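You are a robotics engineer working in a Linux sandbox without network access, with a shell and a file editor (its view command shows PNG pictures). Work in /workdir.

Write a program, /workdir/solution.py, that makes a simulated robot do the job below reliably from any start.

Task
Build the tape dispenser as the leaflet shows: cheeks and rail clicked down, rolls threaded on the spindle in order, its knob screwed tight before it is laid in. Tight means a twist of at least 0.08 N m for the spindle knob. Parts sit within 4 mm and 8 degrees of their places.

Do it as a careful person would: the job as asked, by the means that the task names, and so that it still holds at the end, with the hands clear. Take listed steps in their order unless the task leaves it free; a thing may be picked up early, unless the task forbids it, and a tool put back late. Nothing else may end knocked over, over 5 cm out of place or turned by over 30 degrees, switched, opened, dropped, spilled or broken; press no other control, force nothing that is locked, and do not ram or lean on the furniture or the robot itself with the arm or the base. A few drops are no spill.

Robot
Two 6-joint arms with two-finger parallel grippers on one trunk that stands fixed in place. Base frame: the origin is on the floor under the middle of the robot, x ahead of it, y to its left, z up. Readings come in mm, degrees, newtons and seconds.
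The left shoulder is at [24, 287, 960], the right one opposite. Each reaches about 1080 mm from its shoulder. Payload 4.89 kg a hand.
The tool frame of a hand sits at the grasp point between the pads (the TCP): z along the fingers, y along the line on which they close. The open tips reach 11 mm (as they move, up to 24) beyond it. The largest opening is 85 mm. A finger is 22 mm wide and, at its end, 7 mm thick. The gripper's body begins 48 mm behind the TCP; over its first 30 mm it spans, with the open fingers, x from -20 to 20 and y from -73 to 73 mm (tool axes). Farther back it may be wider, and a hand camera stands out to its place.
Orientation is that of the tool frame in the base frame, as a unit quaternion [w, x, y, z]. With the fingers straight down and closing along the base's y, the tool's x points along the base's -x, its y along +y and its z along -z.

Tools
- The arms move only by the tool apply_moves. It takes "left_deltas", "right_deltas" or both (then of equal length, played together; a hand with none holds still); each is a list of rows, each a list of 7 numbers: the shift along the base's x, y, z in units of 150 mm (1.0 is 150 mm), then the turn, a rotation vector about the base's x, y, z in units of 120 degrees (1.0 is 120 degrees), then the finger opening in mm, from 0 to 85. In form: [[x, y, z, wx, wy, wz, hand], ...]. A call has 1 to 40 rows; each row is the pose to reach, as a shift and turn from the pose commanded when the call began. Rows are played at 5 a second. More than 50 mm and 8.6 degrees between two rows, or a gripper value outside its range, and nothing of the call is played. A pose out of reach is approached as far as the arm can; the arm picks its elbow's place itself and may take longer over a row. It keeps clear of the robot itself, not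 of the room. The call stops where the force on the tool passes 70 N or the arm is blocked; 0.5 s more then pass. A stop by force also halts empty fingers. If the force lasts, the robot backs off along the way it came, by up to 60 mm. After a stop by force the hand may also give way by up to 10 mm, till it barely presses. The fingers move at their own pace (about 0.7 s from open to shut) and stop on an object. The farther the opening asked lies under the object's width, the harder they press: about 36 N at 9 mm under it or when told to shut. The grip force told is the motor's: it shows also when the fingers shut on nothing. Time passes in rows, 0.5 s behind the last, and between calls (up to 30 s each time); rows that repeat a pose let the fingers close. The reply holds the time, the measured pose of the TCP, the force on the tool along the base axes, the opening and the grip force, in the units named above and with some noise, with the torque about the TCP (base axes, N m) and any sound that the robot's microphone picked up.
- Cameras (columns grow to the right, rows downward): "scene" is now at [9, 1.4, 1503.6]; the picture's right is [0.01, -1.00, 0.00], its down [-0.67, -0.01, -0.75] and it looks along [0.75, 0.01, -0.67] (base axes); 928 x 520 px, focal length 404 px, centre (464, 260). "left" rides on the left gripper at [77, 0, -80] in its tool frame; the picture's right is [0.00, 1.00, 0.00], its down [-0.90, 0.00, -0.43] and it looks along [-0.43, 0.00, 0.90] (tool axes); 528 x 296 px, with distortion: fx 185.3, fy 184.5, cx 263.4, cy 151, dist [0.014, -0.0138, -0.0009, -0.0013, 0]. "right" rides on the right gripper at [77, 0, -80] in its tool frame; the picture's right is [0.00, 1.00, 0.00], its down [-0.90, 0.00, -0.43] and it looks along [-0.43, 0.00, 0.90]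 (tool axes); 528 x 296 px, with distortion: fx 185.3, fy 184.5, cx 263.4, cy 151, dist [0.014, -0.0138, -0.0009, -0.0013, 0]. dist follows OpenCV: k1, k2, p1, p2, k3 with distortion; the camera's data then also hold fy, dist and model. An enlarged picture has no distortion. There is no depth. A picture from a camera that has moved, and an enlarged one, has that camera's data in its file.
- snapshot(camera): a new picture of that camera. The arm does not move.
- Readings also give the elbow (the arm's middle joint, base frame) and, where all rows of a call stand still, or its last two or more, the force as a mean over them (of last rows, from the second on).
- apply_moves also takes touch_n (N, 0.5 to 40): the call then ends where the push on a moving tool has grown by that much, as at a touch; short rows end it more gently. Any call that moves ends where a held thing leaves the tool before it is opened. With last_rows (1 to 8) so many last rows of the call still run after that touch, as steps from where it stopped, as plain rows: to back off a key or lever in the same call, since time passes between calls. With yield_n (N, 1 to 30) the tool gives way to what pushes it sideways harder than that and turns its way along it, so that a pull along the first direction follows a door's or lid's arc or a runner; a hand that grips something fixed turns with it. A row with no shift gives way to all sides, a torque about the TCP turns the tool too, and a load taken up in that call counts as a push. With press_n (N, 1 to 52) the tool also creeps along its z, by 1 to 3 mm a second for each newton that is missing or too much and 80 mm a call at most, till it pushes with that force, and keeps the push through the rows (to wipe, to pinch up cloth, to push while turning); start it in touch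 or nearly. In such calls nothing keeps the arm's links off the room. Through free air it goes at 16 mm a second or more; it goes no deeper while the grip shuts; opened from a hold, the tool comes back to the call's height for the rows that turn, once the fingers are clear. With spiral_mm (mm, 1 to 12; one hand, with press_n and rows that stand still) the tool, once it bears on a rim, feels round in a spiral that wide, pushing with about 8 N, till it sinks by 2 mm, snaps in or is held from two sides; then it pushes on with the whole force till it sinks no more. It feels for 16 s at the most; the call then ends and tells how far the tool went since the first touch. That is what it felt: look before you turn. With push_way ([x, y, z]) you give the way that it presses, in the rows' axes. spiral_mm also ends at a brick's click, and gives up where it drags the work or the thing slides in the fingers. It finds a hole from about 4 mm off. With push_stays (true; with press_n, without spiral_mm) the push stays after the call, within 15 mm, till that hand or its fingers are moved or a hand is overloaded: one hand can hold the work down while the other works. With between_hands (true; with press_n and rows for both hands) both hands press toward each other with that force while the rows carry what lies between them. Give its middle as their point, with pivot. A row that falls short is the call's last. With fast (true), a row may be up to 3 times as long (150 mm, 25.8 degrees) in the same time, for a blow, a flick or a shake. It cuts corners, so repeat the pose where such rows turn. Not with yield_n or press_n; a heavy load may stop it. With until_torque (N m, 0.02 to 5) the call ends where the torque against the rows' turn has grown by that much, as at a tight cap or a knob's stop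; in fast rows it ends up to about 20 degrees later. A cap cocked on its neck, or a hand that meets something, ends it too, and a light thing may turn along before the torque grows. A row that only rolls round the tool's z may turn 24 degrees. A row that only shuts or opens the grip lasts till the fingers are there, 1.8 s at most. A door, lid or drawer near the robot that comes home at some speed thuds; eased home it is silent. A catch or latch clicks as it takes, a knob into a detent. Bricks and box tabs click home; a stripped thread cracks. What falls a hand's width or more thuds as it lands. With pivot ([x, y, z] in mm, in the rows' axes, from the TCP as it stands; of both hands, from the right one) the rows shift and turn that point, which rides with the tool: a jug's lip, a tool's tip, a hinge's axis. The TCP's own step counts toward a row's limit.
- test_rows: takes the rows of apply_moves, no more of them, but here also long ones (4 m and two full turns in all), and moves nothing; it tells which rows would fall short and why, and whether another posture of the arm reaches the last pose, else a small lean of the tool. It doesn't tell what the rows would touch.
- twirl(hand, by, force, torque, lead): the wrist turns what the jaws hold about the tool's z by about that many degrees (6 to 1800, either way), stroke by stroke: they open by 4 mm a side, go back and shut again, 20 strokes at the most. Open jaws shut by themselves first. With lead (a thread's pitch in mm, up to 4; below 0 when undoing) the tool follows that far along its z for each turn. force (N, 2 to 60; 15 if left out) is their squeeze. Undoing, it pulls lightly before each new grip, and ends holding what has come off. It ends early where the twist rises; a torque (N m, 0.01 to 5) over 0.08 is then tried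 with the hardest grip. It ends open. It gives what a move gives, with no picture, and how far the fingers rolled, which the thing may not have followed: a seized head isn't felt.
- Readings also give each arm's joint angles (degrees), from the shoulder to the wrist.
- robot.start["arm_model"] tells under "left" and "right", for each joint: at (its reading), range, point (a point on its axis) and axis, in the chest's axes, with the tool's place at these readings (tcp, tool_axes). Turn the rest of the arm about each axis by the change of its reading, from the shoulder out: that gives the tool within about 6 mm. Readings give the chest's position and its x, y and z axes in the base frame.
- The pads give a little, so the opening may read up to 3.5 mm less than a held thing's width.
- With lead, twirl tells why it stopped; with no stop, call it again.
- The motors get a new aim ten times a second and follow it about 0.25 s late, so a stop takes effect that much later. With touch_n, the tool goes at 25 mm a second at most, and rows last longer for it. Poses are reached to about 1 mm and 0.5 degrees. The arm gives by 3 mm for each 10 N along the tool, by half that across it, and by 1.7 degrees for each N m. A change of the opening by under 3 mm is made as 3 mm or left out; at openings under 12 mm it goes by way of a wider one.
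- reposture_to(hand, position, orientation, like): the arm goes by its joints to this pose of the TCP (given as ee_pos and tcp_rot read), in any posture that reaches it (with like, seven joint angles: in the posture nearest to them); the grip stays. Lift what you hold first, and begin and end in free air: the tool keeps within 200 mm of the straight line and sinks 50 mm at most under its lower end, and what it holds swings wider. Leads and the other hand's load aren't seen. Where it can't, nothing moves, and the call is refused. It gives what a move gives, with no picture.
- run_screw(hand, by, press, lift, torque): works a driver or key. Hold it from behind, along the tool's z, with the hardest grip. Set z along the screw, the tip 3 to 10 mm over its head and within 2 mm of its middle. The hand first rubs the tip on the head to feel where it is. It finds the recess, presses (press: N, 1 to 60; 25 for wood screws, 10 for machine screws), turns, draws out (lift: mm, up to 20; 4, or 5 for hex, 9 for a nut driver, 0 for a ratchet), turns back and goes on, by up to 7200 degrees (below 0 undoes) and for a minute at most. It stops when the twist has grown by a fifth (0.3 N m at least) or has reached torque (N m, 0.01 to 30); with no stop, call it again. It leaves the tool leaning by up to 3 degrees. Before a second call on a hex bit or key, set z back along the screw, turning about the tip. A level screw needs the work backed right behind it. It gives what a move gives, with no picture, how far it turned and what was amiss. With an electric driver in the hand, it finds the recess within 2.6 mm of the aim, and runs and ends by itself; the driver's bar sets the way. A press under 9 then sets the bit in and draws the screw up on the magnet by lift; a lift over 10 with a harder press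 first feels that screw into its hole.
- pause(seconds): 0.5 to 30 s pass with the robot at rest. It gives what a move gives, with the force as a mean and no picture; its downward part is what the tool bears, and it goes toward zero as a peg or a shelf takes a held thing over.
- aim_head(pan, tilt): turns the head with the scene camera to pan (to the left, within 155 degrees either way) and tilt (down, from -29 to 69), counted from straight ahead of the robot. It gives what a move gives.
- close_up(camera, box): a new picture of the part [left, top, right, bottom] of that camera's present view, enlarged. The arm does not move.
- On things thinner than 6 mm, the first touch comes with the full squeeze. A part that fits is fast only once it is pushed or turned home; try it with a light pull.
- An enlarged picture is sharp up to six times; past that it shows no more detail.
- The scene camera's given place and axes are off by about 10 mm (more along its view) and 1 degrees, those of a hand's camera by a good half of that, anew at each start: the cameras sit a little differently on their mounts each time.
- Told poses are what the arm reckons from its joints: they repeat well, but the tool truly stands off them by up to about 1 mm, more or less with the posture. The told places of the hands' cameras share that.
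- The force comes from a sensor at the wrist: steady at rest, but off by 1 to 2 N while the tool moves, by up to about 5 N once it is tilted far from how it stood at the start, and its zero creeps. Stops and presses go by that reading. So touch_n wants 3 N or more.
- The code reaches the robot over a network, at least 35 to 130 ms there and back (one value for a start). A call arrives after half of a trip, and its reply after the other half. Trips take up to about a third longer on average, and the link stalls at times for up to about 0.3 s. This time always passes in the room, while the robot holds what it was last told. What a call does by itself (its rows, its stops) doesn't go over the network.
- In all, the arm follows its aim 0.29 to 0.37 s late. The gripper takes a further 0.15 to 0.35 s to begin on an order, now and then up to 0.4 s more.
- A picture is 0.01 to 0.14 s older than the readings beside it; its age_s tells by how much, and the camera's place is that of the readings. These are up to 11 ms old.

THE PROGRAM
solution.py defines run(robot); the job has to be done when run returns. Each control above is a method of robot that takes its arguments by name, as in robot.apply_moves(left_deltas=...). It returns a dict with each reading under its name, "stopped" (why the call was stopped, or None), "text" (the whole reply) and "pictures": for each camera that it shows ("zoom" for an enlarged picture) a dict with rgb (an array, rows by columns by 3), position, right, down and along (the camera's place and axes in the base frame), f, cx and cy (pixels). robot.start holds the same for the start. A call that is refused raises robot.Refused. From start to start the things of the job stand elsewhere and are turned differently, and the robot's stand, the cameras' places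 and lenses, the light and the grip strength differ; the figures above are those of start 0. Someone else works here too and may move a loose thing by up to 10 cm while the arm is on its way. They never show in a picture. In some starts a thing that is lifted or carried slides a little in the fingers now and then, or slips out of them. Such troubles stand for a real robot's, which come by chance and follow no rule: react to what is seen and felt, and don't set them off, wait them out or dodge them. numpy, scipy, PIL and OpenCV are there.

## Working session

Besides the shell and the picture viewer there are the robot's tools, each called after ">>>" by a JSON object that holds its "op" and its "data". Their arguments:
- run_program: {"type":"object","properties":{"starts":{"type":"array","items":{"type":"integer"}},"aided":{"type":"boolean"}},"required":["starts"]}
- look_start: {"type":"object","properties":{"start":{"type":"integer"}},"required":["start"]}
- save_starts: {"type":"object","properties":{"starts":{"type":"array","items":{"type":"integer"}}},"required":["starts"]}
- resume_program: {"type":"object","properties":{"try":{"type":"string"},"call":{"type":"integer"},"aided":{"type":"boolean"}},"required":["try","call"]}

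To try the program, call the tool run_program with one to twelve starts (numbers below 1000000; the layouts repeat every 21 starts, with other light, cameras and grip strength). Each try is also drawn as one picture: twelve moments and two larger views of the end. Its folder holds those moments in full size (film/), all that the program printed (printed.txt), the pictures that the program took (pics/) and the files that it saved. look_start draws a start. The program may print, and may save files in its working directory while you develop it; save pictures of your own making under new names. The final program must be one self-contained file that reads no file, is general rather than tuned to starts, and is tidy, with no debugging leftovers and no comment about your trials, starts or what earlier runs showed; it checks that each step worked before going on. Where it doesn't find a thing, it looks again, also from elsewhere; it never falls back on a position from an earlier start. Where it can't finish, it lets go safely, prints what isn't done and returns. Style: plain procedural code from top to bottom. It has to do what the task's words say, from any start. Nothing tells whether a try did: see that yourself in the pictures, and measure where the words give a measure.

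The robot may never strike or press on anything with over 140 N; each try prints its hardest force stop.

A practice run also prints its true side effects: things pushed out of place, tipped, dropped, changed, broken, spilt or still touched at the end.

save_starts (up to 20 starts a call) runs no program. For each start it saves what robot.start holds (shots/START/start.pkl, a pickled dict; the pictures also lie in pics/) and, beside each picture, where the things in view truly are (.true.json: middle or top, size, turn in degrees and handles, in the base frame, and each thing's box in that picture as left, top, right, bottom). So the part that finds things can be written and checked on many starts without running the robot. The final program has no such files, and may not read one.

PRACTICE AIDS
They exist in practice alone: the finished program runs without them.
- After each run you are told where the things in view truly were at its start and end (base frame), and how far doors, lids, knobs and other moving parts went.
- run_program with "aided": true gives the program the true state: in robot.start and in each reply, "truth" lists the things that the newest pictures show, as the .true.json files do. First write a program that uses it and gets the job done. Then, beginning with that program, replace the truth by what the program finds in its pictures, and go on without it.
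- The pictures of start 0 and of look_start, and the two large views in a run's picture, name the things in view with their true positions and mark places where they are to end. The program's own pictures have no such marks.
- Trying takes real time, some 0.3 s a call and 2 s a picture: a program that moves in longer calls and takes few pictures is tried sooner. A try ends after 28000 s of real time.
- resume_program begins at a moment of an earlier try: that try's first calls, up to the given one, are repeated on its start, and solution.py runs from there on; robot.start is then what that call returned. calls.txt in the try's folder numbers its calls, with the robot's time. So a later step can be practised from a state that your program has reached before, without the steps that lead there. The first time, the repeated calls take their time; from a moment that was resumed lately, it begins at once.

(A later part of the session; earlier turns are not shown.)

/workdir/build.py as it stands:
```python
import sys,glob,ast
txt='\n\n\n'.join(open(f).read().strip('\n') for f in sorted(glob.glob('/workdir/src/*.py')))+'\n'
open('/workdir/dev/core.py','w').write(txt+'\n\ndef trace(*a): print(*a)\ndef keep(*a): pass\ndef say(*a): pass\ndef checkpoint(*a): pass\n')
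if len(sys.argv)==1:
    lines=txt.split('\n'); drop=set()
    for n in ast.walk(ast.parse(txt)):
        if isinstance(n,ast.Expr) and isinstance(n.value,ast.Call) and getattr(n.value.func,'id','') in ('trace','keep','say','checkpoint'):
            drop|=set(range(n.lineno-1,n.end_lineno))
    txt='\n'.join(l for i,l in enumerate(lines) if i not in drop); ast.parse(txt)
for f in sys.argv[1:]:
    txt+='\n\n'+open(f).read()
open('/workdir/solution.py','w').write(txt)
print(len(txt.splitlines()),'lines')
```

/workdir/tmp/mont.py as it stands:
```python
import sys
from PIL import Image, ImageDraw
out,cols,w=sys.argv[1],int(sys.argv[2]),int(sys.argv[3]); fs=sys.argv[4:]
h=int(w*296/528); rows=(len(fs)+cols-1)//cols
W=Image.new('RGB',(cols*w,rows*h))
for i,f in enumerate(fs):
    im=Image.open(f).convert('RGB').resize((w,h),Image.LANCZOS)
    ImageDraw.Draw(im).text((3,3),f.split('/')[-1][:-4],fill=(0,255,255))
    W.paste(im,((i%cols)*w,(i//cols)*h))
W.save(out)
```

>>> {"op": "run_program", "data": {"starts": [20,401,403,408,410,415]}}

```text
start 20: the program ran to its end; ended at 965 s after 348 calls; force stops 0; side effects: none; picture: runs/045_start20/film.png
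truly, at the start (base frame, mm): dispenser base middle [712.0, -94.0, 755.0], turned -134.0 degrees; tape spindle middle [502.0, 44.0, 809.0], turned -130.0 degrees; pink tape roll middle [451.0, -92.0, 747.0], turned -153.0 degrees; orange tape roll middle [537.0, -70.0, 747.0], turned -75.0 degrees; yellow tape roll middle [597.0, -188.0, 747.0], turned -114.0 degrees; green tape roll middle [497.0, -253.0, 747.0], turned -75.0 degrees; teal tape roll middle [626.0, 0.0, 747.0], turned 54.0 degrees; purple tape roll middle [466.0, -181.0, 747.0], turned -49.0 degrees; dispenser cheek middle [865.0, 175.0, 747.0], turned 65.0 degrees; dispenser cheek middle [844.0, 51.0, 747.0], turned 2.0 degrees; tape rail middle [733.0, 79.0, 747.0], turned -18.0 degrees; spindle knob middle [632.0, 186.0, 756.0], turned 19.0 degrees; red pen barrel middle [852.0, 279.0, 805.0], turned 135.0 degrees; green ink cartridge middle [817.0, 315.0, 775.0], turned 135.0 degrees; leaflet middle [844.0, -194.0, 873.0], turned -135.0 degrees; blue pen barrel middle [887.0, 315.0, 805.0], turned 135.0 degrees
truly, at the end (base frame, mm): dispenser base middle [713.0, -94.0, 755.0], turned -134.0 degrees; tape spindle middle [728.0, -93.0, 797.0], turned -44.0 degrees; pink tape roll middle [748.0, -73.0, 796.0], turned -44.0 degrees; orange tape roll middle [738.0, -83.0, 796.0], turned -44.0 degrees; yellow tape roll middle [726.0, -95.0, 796.0], turned -44.0 degrees; green tape roll middle [716.0, -106.0, 796.0], turned -44.0 degrees; teal tape roll middle [704.0, -118.0, 796.0], turned 136.0 degrees; purple tape roll middle [694.0, -129.0, 796.0], turned -45.0 degrees; dispenser cheek middle [678.0, -143.0, 787.0], turned 46.0 degrees; dispenser cheek middle [761.0, -59.0, 787.0],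 turned 46.0 degrees; tape rail middle [689.0, -71.0, 773.0], turned -134.0 degrees; spindle knob middle [677.0, -146.0, 797.0], turned 136.0 degrees
The tape dispenser is built.

start 401: the program ran to its end; ended at 1026 s after 358 calls; force stops 0; side effects: none; picture: runs/045_start401/film.png
truly, at the start (base frame, mm): dispenser base middle [845.0, -63.0, 755.0], turned 82.0 degrees; tape spindle middle [746.0, -84.0, 809.0], turned 82.0 degrees; pink tape roll middle [1002.0, -243.0, 747.0], turned 36.0 degrees; orange tape roll middle [735.0, 34.0, 747.0], turned -97.0 degrees; yellow tape roll middle [854.0, -236.0, 747.0], turned 73.0 degrees; green tape roll middle [686.0, 137.0, 747.0], turned 40.0 degrees; teal tape roll middle [750.0, -228.0, 747.0], turned 14.0 degrees; purple tape roll middle [672.0, -213.0, 747.0], turned -109.0 degrees; dispenser cheek middle [1044.0, 265.0, 747.0], turned 72.0 degrees; dispenser cheek middle [733.0, 256.0, 747.0], turned -1.0 degrees; tape rail middle [868.0, 183.0, 747.0], turned 109.0 degrees; spindle knob middle [744.0, -157.0, 756.0], turned 40.0 degrees; green ink cartridge middle [705.0, 350.0, 775.0], turned -180.0 degrees; red pen barrel middle [755.0, 350.0, 805.0], turned 180.0 degrees; red ink cartridge middle [705.0, 400.0, 775.0], turned -180.0 degrees; blue pen barrel middle [755.0, 400.0, 805.0], turned 180.0 degrees
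truly, at the end (base frame, mm): dispenser base middle [844.0, -63.0, 755.0], turned 82.0 degrees; tape spindle middle [833.0, -72.0, 797.0], turned 172.0 degrees; pink tape roll middle [829.0, -101.0, 796.0], turned 172.0 degrees; orange tape roll middle [831.0, -86.0, 796.0], turned -8.0 degrees; yellow tape roll middle [834.0, -68.0, 796.0], turned 172.0 degrees; green tape roll middle [836.0, -53.0, 796.0], turned 171.0 degrees; teal tape roll middle [839.0, -38.0, 796.0], turned 171.0 degrees; purple tape roll middle [841.0, -23.0, 797.0], turned -9.0 degrees; dispenser cheek middle [826.0, -120.0, 787.0], turned -98.0 degrees; dispenser cheek middle [843.0, -3.0, 787.0], turned -99.0 degrees; tape rail middle [877.0, -68.0, 773.0], turned 82.0 degrees; spindle knob middle [844.0, 0.0, 797.0], turned -8.0 degrees; green ink cartridge middle [705.0, 350.0, 775.0], turned -180.0 degrees
The tape dispenser is built.

start 403: the program ran to its end; ended at 1051 s after 363 calls; force stops 0; side effects: none; picture: runs/045_start403/film.png
truly, at the start (base frame, mm): dispenser base middle [863.0, 118.0, 755.0], turned -90.0 degrees; tape spindle middle [834.0, 276.0, 809.0], turned -180.0 degrees; pink tape roll middle [875.0, -154.0, 747.0], turned 85.0 degrees; orange tape roll middle [740.0, 47.0, 747.0], turned -75.0 degrees; yellow tape roll middle [907.0, -62.0, 747.0], turned -139.0 degrees; green tape roll middle [824.0, -20.0, 747.0], turned 171.0 degrees; teal tape roll middle [796.0, -118.0, 747.0], turned 54.0 degrees; purple tape roll middle [727.0, -31.0, 747.0], turned 42.0 degrees; dispenser cheek middle [920.0, 313.0, 747.0], turned -64.0 degrees; dispenser cheek middle [695.0, 133.0, 747.0], turned 157.0 degrees; tape rail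 middle [697.0, 210.0, 747.0], turned 164.0 degrees; spindle knob middle [837.0, 385.0, 756.0], turned 58.0 degrees; red pen barrel middle [755.0, 450.0, 805.0], turned 180.0 degrees; green ink cartridge middle [705.0, 450.0, 775.0], turned 180.0 degrees; blue pen barrel middle [755.0, 500.0, 805.0], turned 180.0 degrees; red ink cartridge middle [705.0, 500.0, 775.0], turned 180.0 degrees
truly, at the end (base frame, mm): dispenser base middle [864.0, 119.0, 755.0], turned -90.0 degrees; tape spindle middle [874.0, 131.0, 797.0], turned 0.0 degrees; pink tape roll middle [874.0, 160.0, 796.0], turned -1.0 degrees; orange tape roll middle [874.0, 145.0, 796.0], turned 179.0 degrees; yellow tape roll middle [874.0, 128.0, 796.0], turned 0.0 degrees; green tape roll middle [874.0, 113.0, 796.0], turned -1.0 degrees; teal tape roll middle [874.0, 97.0, 796.0], turned -1.0 degrees; purple tape roll middle [874.0, 82.0, 796.0], turned -1.0 degrees; dispenser cheek middle [874.0, 178.0, 787.0], turned -90.0 degrees; dispenser cheek middle [874.0, 60.0, 787.0], turned 89.0 degrees; tape rail middle [831.0, 119.0, 773.0], turned -90.0 degrees; spindle knob middle [873.0, 57.0, 797.0], turned 179.0 degrees
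The tape dispenser is built.

start 408: the program ran to its end; ended at 1057 s after 364 calls; force stops 0; side effects: none; picture: runs/045_start408/film.png
truly, at the start (base frame, mm): dispenser base middle [919.0, 29.0, 755.0], turned -95.0 degrees; tape spindle middle [807.0, 11.0, 809.0], turned -120.0 degrees; pink tape roll middle [686.0, -164.0, 747.0], turned 62.0 degrees; orange tape roll middle [783.0, -79.0, 747.0], turned -137.0 degrees; yellow tape roll middle [887.0, -165.0, 747.0], turned -28.0 degrees; green tape roll middle [812.0, -183.0, 747.0], turned -162.0 degrees; teal tape roll middle [674.0, 117.0, 747.0], turned 76.0 degrees; purple tape roll middle [679.0, -77.0, 747.0], turned -102.0 degrees; dispenser cheek middle [833.0, 321.0, 747.0], turned 44.0 degrees; dispenser cheek middle [765.0, 143.0, 747.0], turned -93.0 degrees; tape rail middle [877.0, 203.0, 747.0], turned 116.0 degrees; spindle knob middle [676.0, 9.0, 756.0], turned -145.0 degrees; red pen barrel middle [755.0, 400.0, 805.0], turned 180.0 degrees; blue pen barrel middle [755.0, 450.0, 805.0], turned 180.0 degrees; green ink cartridge middle [705.0, 400.0, 775.0], turned 180.0 degrees; green pen barrel middle [755.0, 500.0, 805.0], turned 180.0 degrees
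truly, at the end (base frame, mm): dispenser base middle [918.0, 28.0, 755.0], turned -95.0 degrees; tape spindle middle [928.0, 39.0, 797.0], turned -5.0 degrees; pink tape roll middle [931.0, 68.0, 796.0], turned 175.0 degrees; orange tape roll middle [929.0, 53.0, 796.0], turned -5.0 degrees; yellow tape roll middle [928.0, 35.0, 796.0], turned 175.0 degrees; green tape roll middle [926.0, 20.0, 797.0], turned -5.0 degrees; teal tape roll middle [925.0, 5.0, 796.0], turned 175.0 degrees; purple tape roll middle [923.0, -10.0, 796.0], turned -5.0 degrees; dispenser cheek middle [922.0, -31.0, 787.0], turned 85.0 degrees; dispenser cheek middle [933.0, 86.0, 787.0], turned 85.0 degrees; tape rail middle [885.0, 32.0, 773.0], turned -95.0 degrees; spindle knob middle [921.0, -34.0, 797.0], turned 174.0 degrees
The tape dispenser is built.

start 410: the program ran to its end; ended at 1061 s after 365 calls; force stops 0; side effects: none; picture: runs/045_start410/film.png
truly, at the start (base frame, mm): dispenser base middle [899.0, -15.0, 755.0], turned -101.0 degrees; tape spindle middle [775.0, -110.0, 809.0], turned -101.0 degrees; pink tape roll middle [713.0, -14.0, 747.0], turned -58.0 degrees; orange tape roll middle [913.0, -183.0, 747.0], turned -11.0 degrees; yellow tape roll middle [936.0, -271.0, 747.0], turned -153.0 degrees; green tape roll middle [797.0, -215.0, 747.0], turned 155.0 degrees; teal tape roll middle [831.0, -291.0, 747.0], turned 123.0 degrees; purple tape roll middle [682.0, -249.0, 747.0], turned 83.0 degrees; dispenser cheek middle [837.0, 154.0, 747.0], turned -153.0 degrees; dispenser cheek middle [931.0, 232.0, 747.0], turned 69.0 degrees; tape rail middle [685.0, 84.0, 747.0], turned -56.0 degrees; spindle knob middle [787.0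, 77.0, 756.0], turned -1.0 degrees; red pen barrel middle [755.0, 300.0, 805.0], turned 180.0 degrees; blue pen barrel middle [755.0, 350.0, 805.0], turned 180.0 degrees; green ink cartridge middle [705.0, 300.0, 775.0], turned 180.0 degrees; red ink cartridge middle [705.0, 350.0, 775.0], turned 180.0 degrees
truly, at the end (base frame, mm): dispenser base middle [899.0, -15.0, 755.0], turned -101.0 degrees; tape spindle middle [911.0, -5.0, 797.0], turned -11.0 degrees; pink tape roll middle [916.0, 23.0, 796.0], turned -11.0 degrees; orange tape roll middle [913.0, 8.0, 796.0], turned 169.0 degrees; yellow tape roll middle [910.0, -8.0, 796.0], turned -11.0 degrees; green tape roll middle [907.0, -23.0, 796.0], turned -11.0 degrees; teal tape roll middle [904.0, -39.0, 796.0], turned -11.0 degrees; purple tape roll middle [901.0, -54.0, 796.0], turned 169.0 degrees; dispenser cheek middle [920.0, 41.0, 787.0], turned 79.0 degrees; dispenser cheek middle [897.0, -75.0, 787.0], turned -101.0 degrees; tape rail middle [867.0, -8.0, 773.0], turned -101.0 degrees; spindle knob middle [896.0, -77.0, 797.0], turned 169.0 degrees; red ink cartridge middle [705.0, 350.0, 775.0], turned 180.0 degrees; green ink cartridge middle [705.0, 300.0, 775.0], turned 180.0 degrees
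Setback: the cheek one is not where it was.
The tape dispenser is built.

start 415: the program ran to its end; ended at 1244 s after 433 calls; force stops 0; side effects: none; picture: runs/045_start415/film.png
truly, at the start (base frame, mm): dispenser base middle [901.0, 101.0, 755.0], turned -93.0 degrees; tape spindle middle [762.0, 146.0, 809.0], turned 107.0 degrees; pink tape roll middle [778.0, -74.0, 747.0], turned -11.0 degrees; orange tape roll middle [676.0, -41.0, 747.0], turned -59.0 degrees; yellow tape roll middle [931.0, -152.0, 747.0], turned 74.0 degrees; green tape roll middle [776.0, 59.0, 747.0], turned 44.0 degrees; teal tape roll middle [674.0, 50.0, 747.0], turned 167.0 degrees; purple tape roll middle [924.0, -68.0, 747.0], turned -158.0 degrees; dispenser cheek middle [919.0, 262.0, 747.0], turned 159.0 degrees; dispenser cheek middle [820.0, 248.0, 747.0], turned 168.0 degrees; tape rail middle [741.0, 344.0, 747.0], turned -72.0 degrees; spindle knob middle [847.0, -167.0, 756.0], turned 93.0 degrees; green ink cartridge middle [705.0, 450.0, 775.0], turned 180.0 degrees; red pen barrel middle [755.0, 450.0, 805.0], turned 180.0 degrees; red ink cartridge middle [705.0, 500.0, 775.0], turned 180.0 degrees; blue pen barrel middle [755.0, 500.0, 805.0], turned 180.0 degrees
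truly, at the end (base frame, mm): dispenser base middle [860.0, 97.0, 755.0], turned -93.0 degrees; tape spindle middle [871.0, 109.0, 797.0], turned -3.0 degrees; pink tape roll middle [873.0, 137.0, 796.0], turned 177.0 degrees; orange tape roll middle [872.0, 122.0, 796.0], turned 177.0 degrees; yellow tape roll middle [871.0, 105.0, 796.0], turned -3.0 degrees; green tape roll middle [870.0, 89.0, 796.0], turned -3.0 degrees; teal tape roll middle [869.0, 74.0, 796.0], turned -3.0 degrees; purple tape roll middle [869.0, 59.0, 796.0], turned 177.0 degrees; dispenser cheek middle [873.0, 156.0, 787.0], turned -93.0 degrees; dispenser cheek middle [867.0, 38.0, 787.0], turned 87.0 degrees; tape rail middle [827.0, 99.0, 773.0], turned 87.0 degrees; spindle knob middle [867.0, 35.0, 797.0], turned -3.0 degrees
Setback: the left arm was stopped: stopped in row 31 (left hand): the held thing left the tool; the commanded pose is now the measured one.
Setback: the left arm was stopped: stopped in row 5 (left hand): the held thing left the tool; the commanded pose is now the measured one.
The tape dispenser is built.
```

```bash
cd /workdir && ls runs/045_start20 runs/045_start20/film | head -40; cat > tmp/meas_end.py <<'EOF'
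"""each line: start, base x y yaw, then x y of spindle, six rolls, two cheeks, rail, knob"""
import sys,numpy as np
for l in sys.stdin:
    v=list(map(float,l.split()))
    if not v: continue
    a=np.radians(v[3]); R=np.array([[np.cos(a),-np.sin(a)],[np.sin(a),np.cos(a)]])
    p=(np.reshape(v[4:],(-1,2))-v[1:3])@R
    p[7:9]=p[7:9][np.argsort(p[7:9,0])]
    want=np.array([(-10.25,10)]+[(-38.75+15*i,10) for i in range(6)]+[(-59.25,10),(59.25,10),(0,-33),(62.75,10)])
    e=np.linalg.norm(p-want,axis=1)
    print(int(v[0]),'worst %.1f mm'%e.max(),e.round(1))
EOF
python tmp/meas_end.py <<'EOF'
20 713 -94 -134 728 -93 748 -73 738 -83 726 -95 716 -106 704 -118 694 -129 678 -143 761 -59 689 -71 677 -146
401 844 -63 82 833 -72 829 -101 831 -86 834 -68 836 -53 839 -38 841 -23 826 -120 843 -3 877 -68 844 0
403 864 119 -90 874 131 874 160 874 145 874 128 874 113 874 97 874 82 874 178 874 60 831 119 873 57
408 918 28 -95 928 39 931 68 929 53 928 35 926 20 925 5 923 -10 922 -31 933 86 885 32 921 -34
410 899 -15 -101 911 -5 916 23 913 8 910 -8 907 -23 904 -39 901 -54 920 41 897 -75 867 -8 896 -77
415 860 97 -93 871 109 873 137 872 122 871 105 870 89 869 74 869 59 873 156 867 38 827 99 867 35
EOF
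```

```text
runs/045_start20:
calls.txt
film
film.png
pics
printed.txt
solution.py

runs/045_start20/film:
00_0s.png
01_49s.png
02_74s.png
03_142s.png
04_187s.png
05_230s.png
06_290s.png
07_360s.png
08_450s.png
09_592s.png
10_768s.png
11_965s.png
20 worst 2.3 mm [0.9 0.9 1.6 0.4 0.6 2.3 2.2 0.8 1.2 0.3 0.4]
401 worst 3.3 mm [0.4 1.1 0.9 2.5 2.6 3.2 3.3 0.3 0.7 0.5 1.3]
403 worst 2.2 mm [1.8 2.2 2.2 0.2 0.2 0.8 0.8 0.2 0.2 0.  1.3]
408 worst 2.4 mm [1.9 2.3 2.4 1.1 1.7 1.5 2.1 0.2 1.2 1.1 2. ]
410 worst 1.9 mm [1.9 1.9 1.6 0.6 0.6 1.4 1.8 0.3 0.5 0.8 1.7]
415 worst 2.3 mm [2.3 2.1 2.  0.6 1.3 1.3 1.6 0.4 0.7 0.3 1.2]
```

View /workdir/runs/045_start20/film.png

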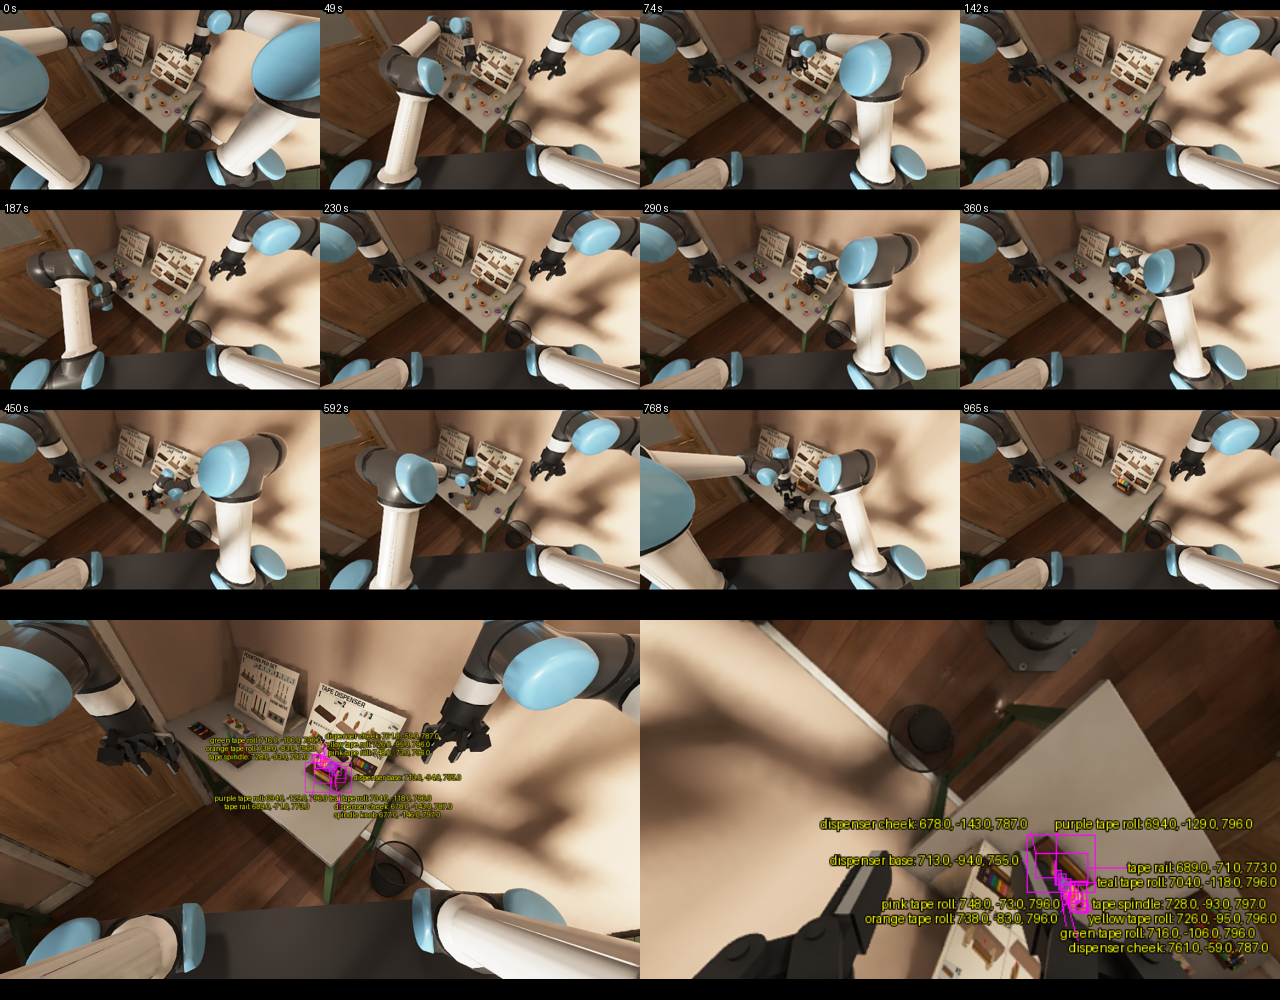

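>>> {"op": "run_program", "data": {"starts": [420,423,426,433,438,439]}}

```text
start 420: the program ran to its end; ended at 1165 s after 409 calls; force stops 0; side effects: none; picture: runs/046_start420/film.png
truly, at the start (base frame, mm): dispenser base middle [968.0, 3.0, 755.0], turned -85.0 degrees; tape spindle middle [859.0, 18.0, 809.0], turned -135.0 degrees; pink tape roll middle [912.0, -177.0, 747.0], turned 11.0 degrees; orange tape roll middle [845.0, -69.0, 747.0], turned -108.0 degrees; yellow tape roll middle [940.0, -281.0, 747.0], turned 46.0 degrees; green tape roll middle [759.0, -73.0, 747.0], turned 88.0 degrees; teal tape roll middle [731.0, -244.0, 747.0], turned 18.0 degrees; purple tape roll middle [773.0, -157.0, 747.0], turned -5.0 degrees; dispenser cheek middle [823.0, 139.0, 747.0], turned 111.0 degrees; dispenser cheek middle [770.0, 38.0, 747.0], turned -143.0 degrees; tape rail middle [966.0, 326.0, 747.0], turned 169.0 degrees; spindle knob middle [730.0, 123.0, 756.0], turned -52.0 degrees; red pen barrel middle [805.0, 350.0, 805.0], turned 180.0 degrees; green ink cartridge middle [755.0, 350.0, 775.0], turned 180.0 degrees; blue pen barrel middle [805.0, 400.0, 805.0], turned 180.0 degrees; red ink cartridge middle [755.0, 400.0, 775.0], turned 180.0 degrees
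truly, at the end (base frame, mm): dispenser base middle [929.0, 14.0, 755.0], turned -86.0 degrees; tape spindle middle [938.0, 26.0, 797.0], turned -176.0 degrees; pink tape roll middle [936.0, 54.0, 796.0], turned 4.0 degrees; orange tape roll middle [937.0, 39.0, 796.0], turned -176.0 degrees; yellow tape roll middle [939.0, 21.0, 796.0], turned -176.0 degrees; green tape roll middle [939.0, 6.0, 796.0], turned -176.0 degrees; teal tape roll middle [941.0, -9.0, 796.0], turned 4.0 degrees; purple tape roll middle [942.0, -24.0, 796.0], turned 4.0 degrees; dispenser cheek middle [943.0, -44.0, 787.0], turned 94.0 degrees; dispenser cheek middle [934.0, 73.0, 787.0], turned 94.0 degrees; tape rail middle [896.0, 11.0, 773.0], turned -86.0 degrees; spindle knob middle [943.0, -48.0, 797.0], turned 4.0 degrees
The tape dispenser is built.

start 423: the program ran to its end; ended at 1071 s after 367 calls; force stops 0; side effects: none; picture: runs/046_start423/film.png
truly, at the start (base frame, mm): dispenser base middle [702.0, -65.0, 755.0], turned -143.0 degrees; tape spindle middle [645.0, 143.0, 809.0], turned 173.0 degrees; pink tape roll middle [624.0, 29.0, 747.0], turned -99.0 degrees; orange tape roll middle [514.0, -217.0, 747.0], turned 117.0 degrees; yellow tape roll middle [615.0, -306.0, 747.0], turned 77.0 degrees; green tape roll middle [513.0, -77.0, 747.0], turned -141.0 degrees; teal tape roll middle [357.0, -87.0, 747.0], turned -27.0 degrees; purple tape roll middle [589.0, -186.0, 747.0], turned 131.0 degrees; dispenser cheek middle [716.0, 256.0, 747.0], turned -111.0 degrees; dispenser cheek middle [787.0, 190.0, 747.0], turned 43.0 degrees; tape rail middle [801.0, 68.0, 747.0], turned -69.0 degrees; spindle knob middle [886.0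, 89.0, 756.0], turned 57.0 degrees; leaflet middle [856.0, -159.0, 873.0], turned -134.0 degrees; red pen barrel middle [852.0, 279.0, 805.0], turned 135.0 degrees; green ink cartridge middle [817.0, 315.0, 775.0], turned 135.0 degrees; blue pen barrel middle [887.0, 315.0, 805.0], turned 135.0 degrees
truly, at the end (base frame, mm): dispenser base middle [702.0, -66.0, 755.0], turned -143.0 degrees; tape spindle middle [718.0, -66.0, 797.0], turned -53.0 degrees; pink tape roll middle [740.0, -49.0, 796.0], turned -53.0 degrees; orange tape roll middle [728.0, -58.0, 796.0], turned -54.0 degrees; yellow tape roll middle [714.0, -68.0, 797.0], turned 126.0 degrees; green tape roll middle [702.0, -77.0, 797.0], turned -54.0 degrees; teal tape roll middle [690.0, -86.0, 797.0], turned 126.0 degrees; purple tape roll middle [678.0, -96.0, 797.0], turned -53.0 degrees; dispenser cheek middle [756.0, -38.0, 787.0], turned -143.0 degrees; dispenser cheek middle [661.0, -109.0, 787.0], turned 37.0 degrees; tape rail middle [683.0, -39.0, 773.0], turned -143.0 degrees; spindle knob middle [658.0, -110.0, 797.0], turned -54.0 degrees
Setback: the left arm was stopped: stopped in row 7 (left hand): the held thing left the tool; the commanded pose is now the measured one.
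The tape dispenser is built.

start 426: the program ran to its end; ended at 1209 s after 404 calls; force stops 0; side effects: none; picture: runs/046_start426/film.png
truly, at the start (base frame, mm): dispenser base middle [671.0, -1.0, 755.0], turned -136.0 degrees; tape spindle middle [785.0, 122.0, 809.0], turned -61.0 degrees; pink tape roll middle [374.0, 37.0, 747.0], turned -136.0 degrees; orange tape roll middle [366.0, -44.0, 747.0], turned 37.0 degrees; yellow tape roll middle [505.0, -182.0, 747.0], turned 92.0 degrees; green tape roll middle [509.0, -47.0, 747.0], turned 150.0 degrees; teal tape roll middle [470.0, 56.0, 747.0], turned -8.0 degrees; purple tape roll middle [564.0, -140.0, 747.0], turned 141.0 degrees; dispenser cheek middle [886.0, 197.0, 747.0], turned 44.0 degrees; dispenser cheek middle [523.0, 195.0, 747.0], turned 169.0 degrees; tape rail middle [575.0, 47.0, 747.0], turned 48.0 degrees; spindle knob middle [623.0, 156.0, 756.0], turned -26.0 degrees; red pen barrel middle [781.0, 350.0, 805.0], turned 135.0 degrees; leaflet middle [773.0, -123.0, 873.0], turned -135.0 degrees; green ink cartridge middle [746.0, 385.0, 775.0], turned 135.0 degrees; blue pen barrel middle [817.0, 385.0, 805.0], turned 135.0 degrees
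truly, at the end (base frame, mm): dispenser base middle [671.0, -1.0, 755.0], turned -136.0 degrees; tape spindle middle [686.0, 0.0, 797.0], turned -46.0 degrees; pink tape roll middle [707.0, 20.0, 796.0], turned 133.0 degrees; orange tape roll middle [696.0, 9.0, 796.0], turned 134.0 degrees; yellow tape roll middle [684.0, -2.0, 796.0], turned 134.0 degrees; green tape roll middle [672.0, -14.0, 796.0], turned 134.0 degrees; teal tape roll middle [661.0, -24.0, 796.0], turned -46.0 degrees; purple tape roll middle [650.0, -34.0, 796.0], turned -45.0 degrees; dispenser cheek middle [720.0, 32.0, 787.0], turned 44.0 degrees; dispenser cheek middle [635.0, -49.0, 787.0], turned 44.0 degrees; tape rail middle [648.0, 23.0, 773.0], turned -136.0 degrees; spindle knob middle [633.0, -51.0, 797.0], turned -46.0 degrees
Setback: the cheek two is not where it was.
Setback: the roll orange caught on the barrel.
The tape dispenser is built.

start 433: the program ran to its end; ended at 1183 s after 385 calls; force stops 0; side effects: none; picture: runs/046_start433/film.png
truly, at the start (base frame, mm): dispenser base middle [636.0, 66.0, 755.0], turned 46.0 degrees; tape spindle middle [450.0, 129.0, 809.0], turned 138.0 degrees; pink tape roll middle [517.0, -110.0, 747.0], turned -50.0 degrees; orange tape roll middle [366.0, -72.0, 747.0], turned 88.0 degrees; yellow tape roll middle [408.0, -140.0, 747.0], turned 48.0 degrees; green tape roll middle [320.0, -13.0, 747.0], turned -156.0 degrees; teal tape roll middle [536.0, -228.0, 747.0], turned 60.0 degrees; purple tape roll middle [788.0, 173.0, 747.0], turned -16.0 degrees; dispenser cheek middle [470.0, 37.0, 747.0], turned -145.0 degrees; dispenser cheek middle [571.0, 223.0, 747.0], turned 127.0 degrees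; tape rail middle [670.0, 236.0, 747.0], turned 45.0 degrees; spindle knob middle [441.0, -42.0, 756.0], turned -135.0 degrees; red pen barrel middle [781.0, 350.0, 805.0], turned 135.0 degrees; leaflet middle [768.0, -97.0, 873.0], turned -135.0 degrees; blue pen barrel middle [817.0, 385.0, 805.0], turned 135.0 degrees; green ink cartridge middle [746.0, 385.0, 775.0], turned 135.0 degrees
truly, at the end (base frame, mm): dispenser base middle [636.0, 66.0, 755.0], turned 46.0 degrees; tape spindle middle [621.0, 64.0, 797.0], turned -44.0 degrees; pink tape roll middle [601.0, 44.0, 796.0], turned 136.0 degrees; orange tape roll middle [612.0, 54.0, 796.0], turned -44.0 degrees; yellow tape roll middle [624.0, 67.0, 796.0], turned 134.0 degrees; green tape roll middle [635.0, 77.0, 796.0], turned -46.0 degrees; teal tape roll middle [645.0, 89.0, 796.0], turned -44.0 degrees; purple tape roll middle [656.0, 99.0, 796.0], turned 136.0 degrees; dispenser cheek middle [670.0, 115.0, 787.0], turned -135.0 degrees; dispenser cheek middle [588.0, 30.0, 787.0], turned -135.0 degrees; tape rail middle [660.0, 42.0, 773.0], turned 46.0 degrees; spindle knob middle [673.0, 116.0, 797.0], turned -45.0 degrees
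Setback: the cheek two is not where it was.
The tape dispenser is built.

start 438: the program ran to its end; ended at 1043 s after 366 calls; force stops 0; side effects: none; picture: runs/046_start438/film.png
truly, at the start (base frame, mm): dispenser base middle [658.0, 77.0, 755.0], turned -134.0 degrees; tape spindle middle [608.0, 163.0, 809.0], turned -156.0 degrees; pink tape roll middle [411.0, 21.0, 747.0], turned 149.0 degrees; orange tape roll middle [574.0, -211.0, 747.0], turned 76.0 degrees; yellow tape roll middle [464.0, -72.0, 747.0], turned -123.0 degrees; green tape roll middle [541.0, -10.0, 747.0], turned -118.0 degrees; teal tape roll middle [500.0, 144.0, 747.0], turned -130.0 degrees; purple tape roll middle [478.0, 58.0, 747.0], turned -77.0 degrees; dispenser cheek middle [644.0, 310.0, 747.0], turned 153.0 degrees; dispenser cheek middle [530.0, 244.0, 747.0], turned -119.0 degrees; tape rail middle [830.0, 319.0, 747.0], turned -126.0 degrees; spindle knob middle [778.0, 181.0, 756.0], turned -92.0 degrees; red pen barrel middle [781.0, 421.0, 805.0], turned 135.0 degrees; green ink cartridge middle [746.0, 456.0, 775.0], turned 135.0 degrees; blue pen barrel middle [817.0, 456.0, 805.0], turned 135.0 degrees; red ink cartridge middle [781.0, 491.0, 775.0], turned 135.0 degrees
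truly, at the end (base frame, mm): dispenser base middle [658.0, 75.0, 755.0], turned -134.0 degrees; tape spindle middle [673.0, 77.0, 797.0], turned 136.0 degrees; pink tape roll middle [693.0, 97.0, 796.0], turned 136.0 degrees; orange tape roll middle [683.0, 86.0, 796.0], turned -43.0 degrees; yellow tape roll middle [671.0, 74.0, 796.0], turned -44.0 degrees; green tape roll middle [660.0, 63.0, 796.0], turned -44.0 degrees; teal tape roll middle [649.0, 52.0, 796.0], turned -44.0 degrees; purple tape roll middle [638.0, 42.0, 796.0], turned -44.0 degrees; dispenser cheek middle [624.0, 26.0, 787.0], turned 45.0 degrees; dispenser cheek middle [706.0, 111.0, 787.0], turned 46.0 degrees; tape rail middle [634.0, 98.0, 773.0], turned -134.0 degrees; spindle knob middle [622.0, 24.0, 797.0], turned -44.0 degrees
Setback: the roll yellow is not where it was.
The tape dispenser is built.

start 439: the program ran to its end; ended at 1253 s after 448 calls; force stops 0; side effects: none; picture: runs/046_start439/film.png
truly, at the start (base frame, mm): dispenser base middle [767.0, 10.0, 755.0], turned 36.0 degrees; tape spindle middle [628.0, -70.0, 809.0], turned 3.0 degrees; pink tape roll middle [524.0, -115.0, 747.0], turned -48.0 degrees; orange tape roll middle [404.0, -76.0, 747.0], turned -125.0 degrees; yellow tape roll middle [567.0, -225.0, 747.0], turned -136.0 degrees; green tape roll middle [482.0, -19.0, 747.0], turned -139.0 degrees; teal tape roll middle [597.0, 116.0, 747.0], turned -45.0 degrees; purple tape roll middle [622.0, -167.0, 747.0], turned -95.0 degrees; dispenser cheek middle [590.0, 14.0, 747.0], turned -172.0 degrees; dispenser cheek middle [669.0, 193.0, 747.0], turned 142.0 degrees; tape rail middle [678.0, 88.0, 747.0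], turned 66.0 degrees; spindle knob middle [560.0, -30.0, 756.0], turned 54.0 degrees; leaflet middle [844.0, -194.0, 873.0], turned -135.0 degrees; red pen barrel middle [852.0, 279.0, 805.0], turned 135.0 degrees; green ink cartridge middle [817.0, 315.0, 775.0], turned 135.0 degrees; blue pen barrel middle [887.0, 315.0, 805.0], turned 135.0 degrees
truly, at the end (base frame, mm): dispenser base middle [766.0, 10.0, 755.0], turned 36.0 degrees; tape spindle middle [751.0, 12.0, 797.0], turned 126.0 degrees; pink tape roll middle [728.0, -4.0, 796.0], turned 126.0 degrees; orange tape roll middle [740.0, 4.0, 796.0], turned -54.0 degrees; yellow tape roll middle [755.0, 15.0, 796.0], turned -54.0 degrees; green tape roll middle [767.0, 24.0, 796.0], turned -54.0 degrees; teal tape roll middle [779.0, 33.0, 796.0], turned 127.0 degrees; purple tape roll middle [791.0, 41.0, 796.0], turned -54.0 degrees; dispenser cheek middle [713.0, -16.0, 787.0], turned -144.0 degrees; dispenser cheek middle [808.0, 53.0, 787.0], turned -145.0 degrees; tape rail middle [786.0, -16.0, 773.0], turned 36.0 degrees; spindle knob middle [811.0, 55.0, 797.0], turned 126.0 degrees
Setback: the spindle does not go into its place.
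The tape dispenser is built.
```

```bash
cd /workdir && python tmp/meas_end.py <<'EOF'
420 929 14 -86 938 26 936 54 937 39 939 21 939 6 941 -9 942 -24 943 -44 934 73 896 11 943 -48
423 702 -66 -143 718 -66 740 -49 728 -58 714 -68 702 -77 690 -86 678 -96 756 -38 661 -109 683 -39 658 -110
426 671 -1 -136 686 0 707 20 696 9 684 -2 672 -14 661 -24 650 -34 720 32 635 -49 648 23 633 -51
433 636 66 46 621 64 601 44 612 54 624 67 635 77 645 89 656 99 670 115 588 30 660 42 673 116
438 658 75 -134 673 77 693 97 683 86 671 74 660 63 649 52 638 42 624 26 706 111 634 98 622 24
439 766 10 36 751 12 728 -4 740 4 755 15 767 24 779 33 791 41 713 -16 808 53 786 -16 811 55
EOF
python - <<'EOF'
import re
for r in ('046_start439','046_start426'):
    L=[l.split() for l in open(f'/workdir/runs/{r}/calls.txt')]
    print(r,len(L)); print(' '.join(f"{l[0]}:{l[3][:2]}" for l in L if l[3] in('twirl','pause','snapshot')))
EOF
ls runs/046_start439/pics/*.png | tail -45 | xargs -n1 basename | tr '\n' ' '
```

```text
420 worst 2.6 mm [1.1 0.7 0.7 2.5 2.5 2.6 2.6 1.2 0.4 0.7 0.4]
423 worst 2.6 mm [2.6 2.  2.  1.2 1.3 1.3 1.1 0.7 0.7 1.1 1.8]
426 worst 2.1 mm [1.3 1.7 1.2 0.3 2.1 2.  2.  1.1 0.5 0.3 0.8]
433 worst 2.2 mm [1.7 1.4 1.9 1.3 1.9 1.6 2.  0.5 0.6 1.1 2.2]
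438 worst 2.0 mm [1.7 1.4 1.6 0.4 1.  1.6 2.  0.5 0.6 0.3 1.2]
439 worst 2.9 mm [0.8 1.  0.9 2.8 2.9 2.9 2.2 1.1 0.1 0.9 0.1]
046_start439 448
3:sn 27:sn 59:pa 63:pa 65:pa 94:pa 99:pa 101:pa 134:pa 140:pa 142:pa 151:pa 154:pa 156:pa 175:pa 195:pa 214:pa 234:pa 254:pa 273:pa 294:pa 301:pa 303:tw 304:tw 305:tw 308:pa 310:pa 334:pa 338:pa 342:pa 346:pa 350:pa 362:pa 366:pa 370:pa 374:pa 378:pa 390:pa 394:pa 398:pa 402:pa 406:pa 409:pa 436:pa 448:pa
046_start426 404
3:sn 27:sn 28:sn 61:pa 65:pa 67:pa 80:pa 97:sn 122:pa 128:pa 130:pa 165:pa 172:pa 174:pa 182:pa 185:pa 187:pa 220:pa 239:pa 243:pa 260:sn 276:pa 295:pa 314:pa 334:pa 355:pa 362:pa 364:tw 365:tw 366:tw 369:pa 371:pa 392:pa 404:pa
297_zoom.png 298_zoom.png 299_zoom.png 302_zoom.png 304_zoom.png 308_zoom.png 309_zoom.png 317_zoom.png 318_zoom.png 319_zoom.png 323_zoom.png 325_zoom.png 330_zoom.png 332_zoom.png 338_zoom.png 339_zoom.png 360_zoom.png 361_zoom.png 362_zoom.png 364_zoom.png 366_zoom.png 370_zoom.png 371_zoom.png 375_zoom.png 376_zoom.png 400_zoom.png 401_zoom.png 404_zoom.png 405_zoom.png 429_zoom.png 430_zoom.png 433_zoom.png 434_zoom.png 460_zoom.png 466_zoom.png 467_zoom.png 468_zoom.png 470_zoom.png 472_zoom.png 477_zoom.png 478_zoom.png 481_zoom.png 482_zoom.png 492_zoom.png 495_zoom.png 
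```

```bash
cd /workdir && P=runs/046_start439/pics; python tmp/mont.py tmp/m.png 3 528 $P/323_zoom.png $P/325_zoom.png $P/360_zoom.png $P/366_zoom.png $P/370_zoom.png $P/371_zoom.png $P/375_zoom.png $P/376_zoom.png $P/400_zoom.png $P/401_zoom.png $P/404_zoom.png $P/405_zoom.png $P/433_zoom.png $P/460_zoom.png $P/470_zoom.png $P/477_zoom.png $P/481_zoom.png $P/482_zoom.png; sed -n 310,352p runs/046_start439/calls.txt | tr '\n' ';'
```

```text
310 926.7 s pause;311 928.1 s apply_moves;312 929.9 s apply_moves;313 932.8 s apply_moves;314 937.6 s apply_moves;315 941.2 s apply_moves;316 941.3 s close_up;317 941.5 s close_up;318 941.6 s close_up;319 948.1 s apply_moves;320 948.2 s close_up;321 953.8 s apply_moves;322 954.0 s close_up;323 956.7 s apply_moves;324 958.9 s apply_moves;325 965.4 s apply_moves;326 965.6 s close_up;327 967.8 s close_up;328 971.1 s apply_moves;329 978.8 s apply_moves;330 978.9 s close_up;331 979.4 s close_up;332 986.3 s apply_moves;333 987.5 s apply_moves;334 988.6 s pause;335 990.5 s apply_moves;336 992.4 s apply_moves;337 993.6 s apply_moves;338 994.7 s pause;339 996.7 s apply_moves;340 998.7 s apply_moves;341 999.9 s apply_moves;342 1001.0 s pause;343 1003.0 s apply_moves;344 1005.1 s apply_moves;345 1006.5 s apply_moves;346 1007.6 s pause;347 1009.5 s apply_moves;348 1011.6 s apply_moves;349 1013.0 s apply_moves;350 1014.1 s pause;351 1016.0 s apply_moves;352 1018.0 s apply_moves;
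```

View /workdir/tmp/m.png

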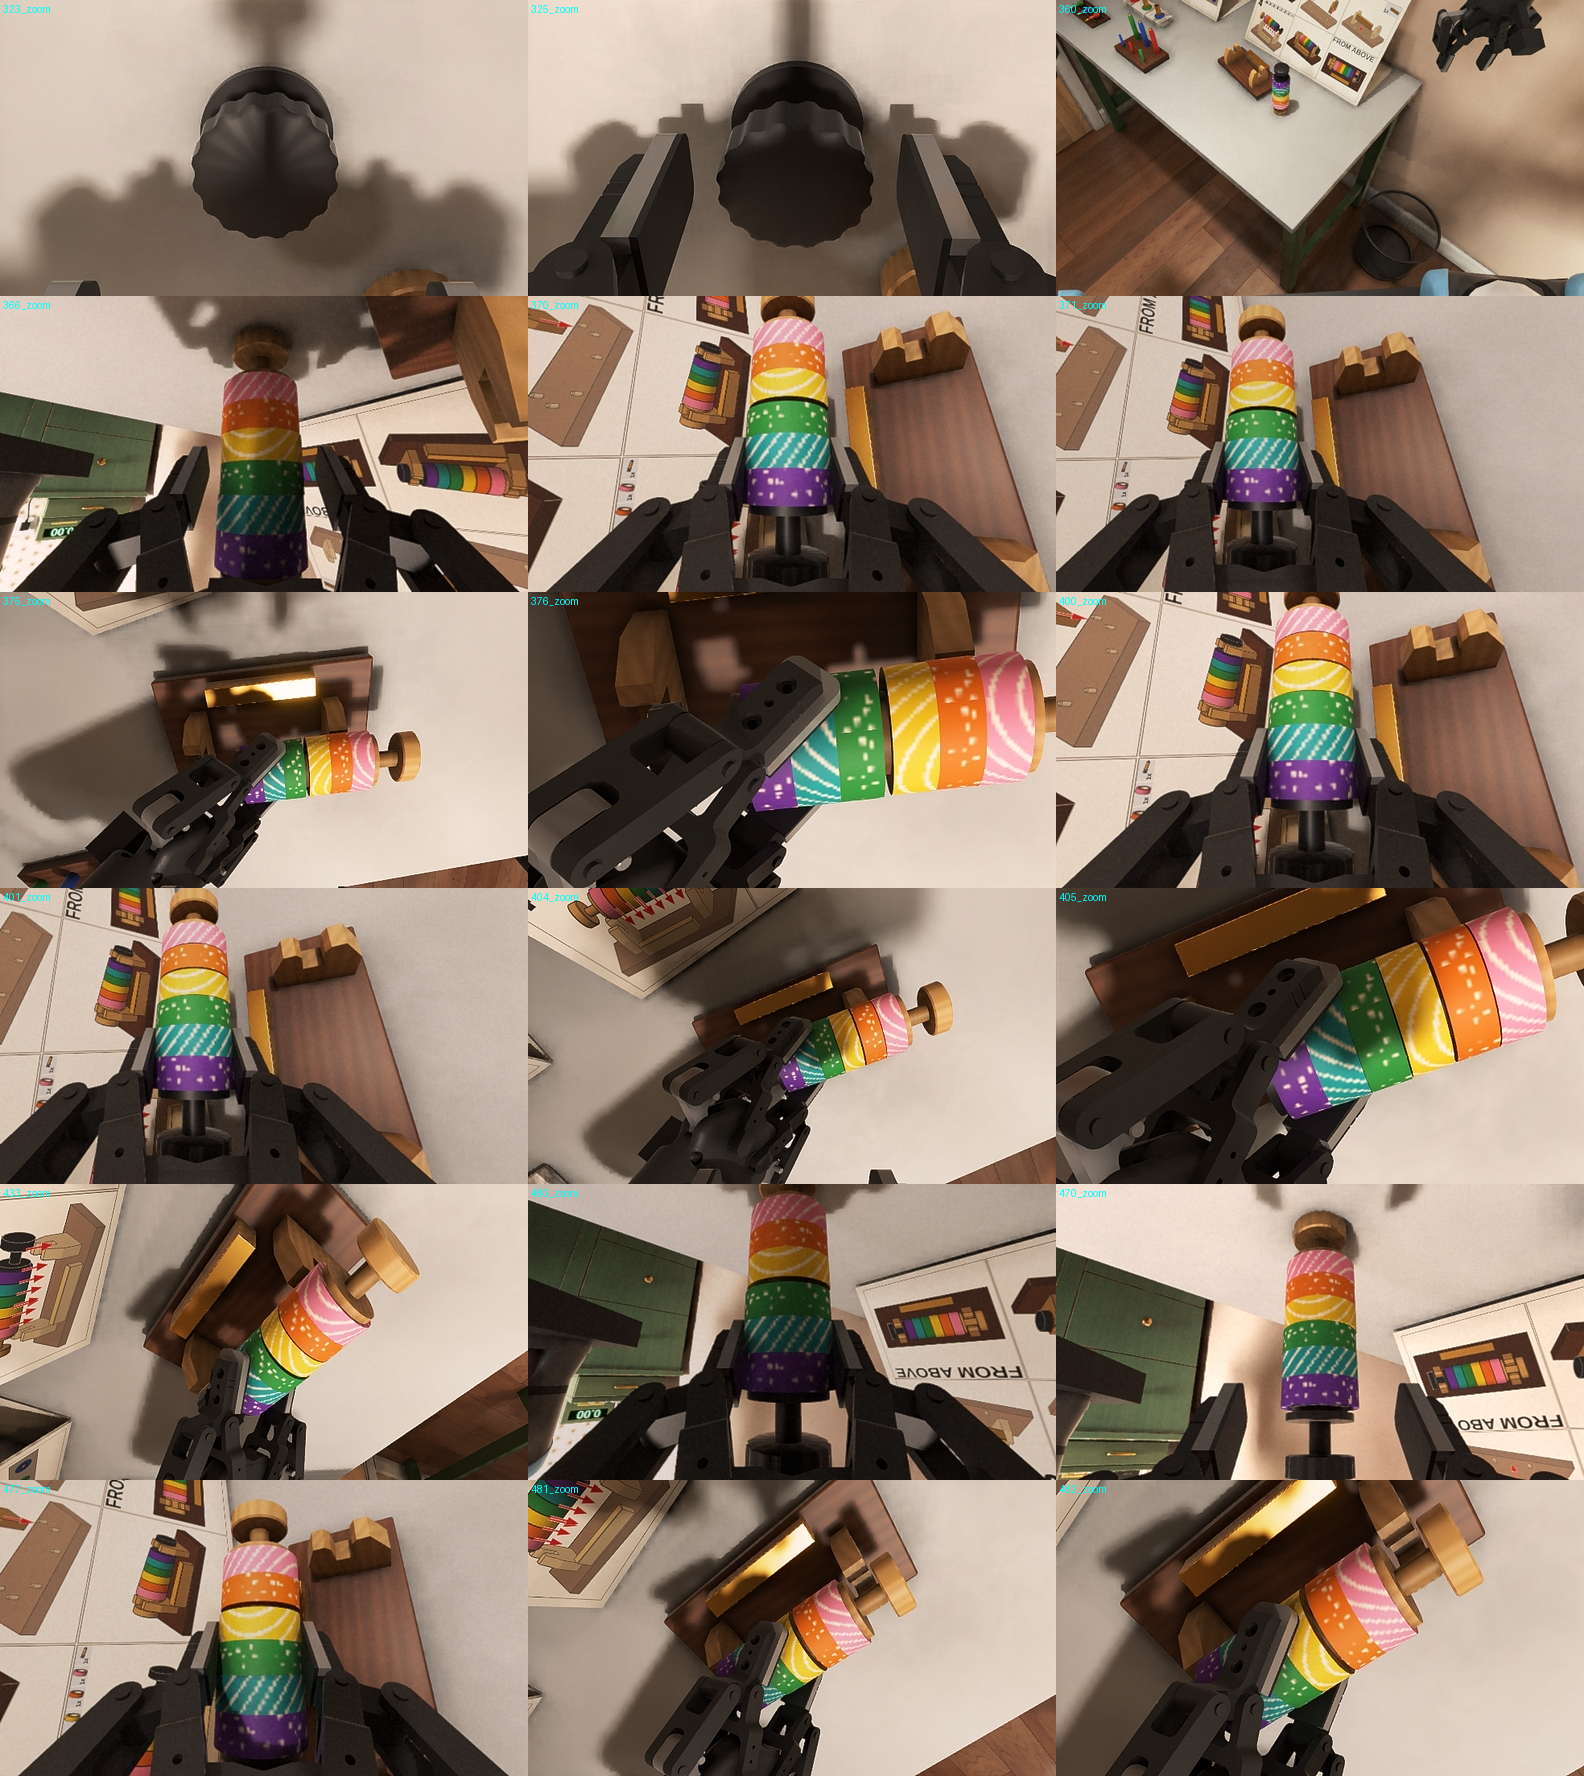

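```bash
cd /workdir && python build.py exp/dump.py
```

```text
2487 lines
```

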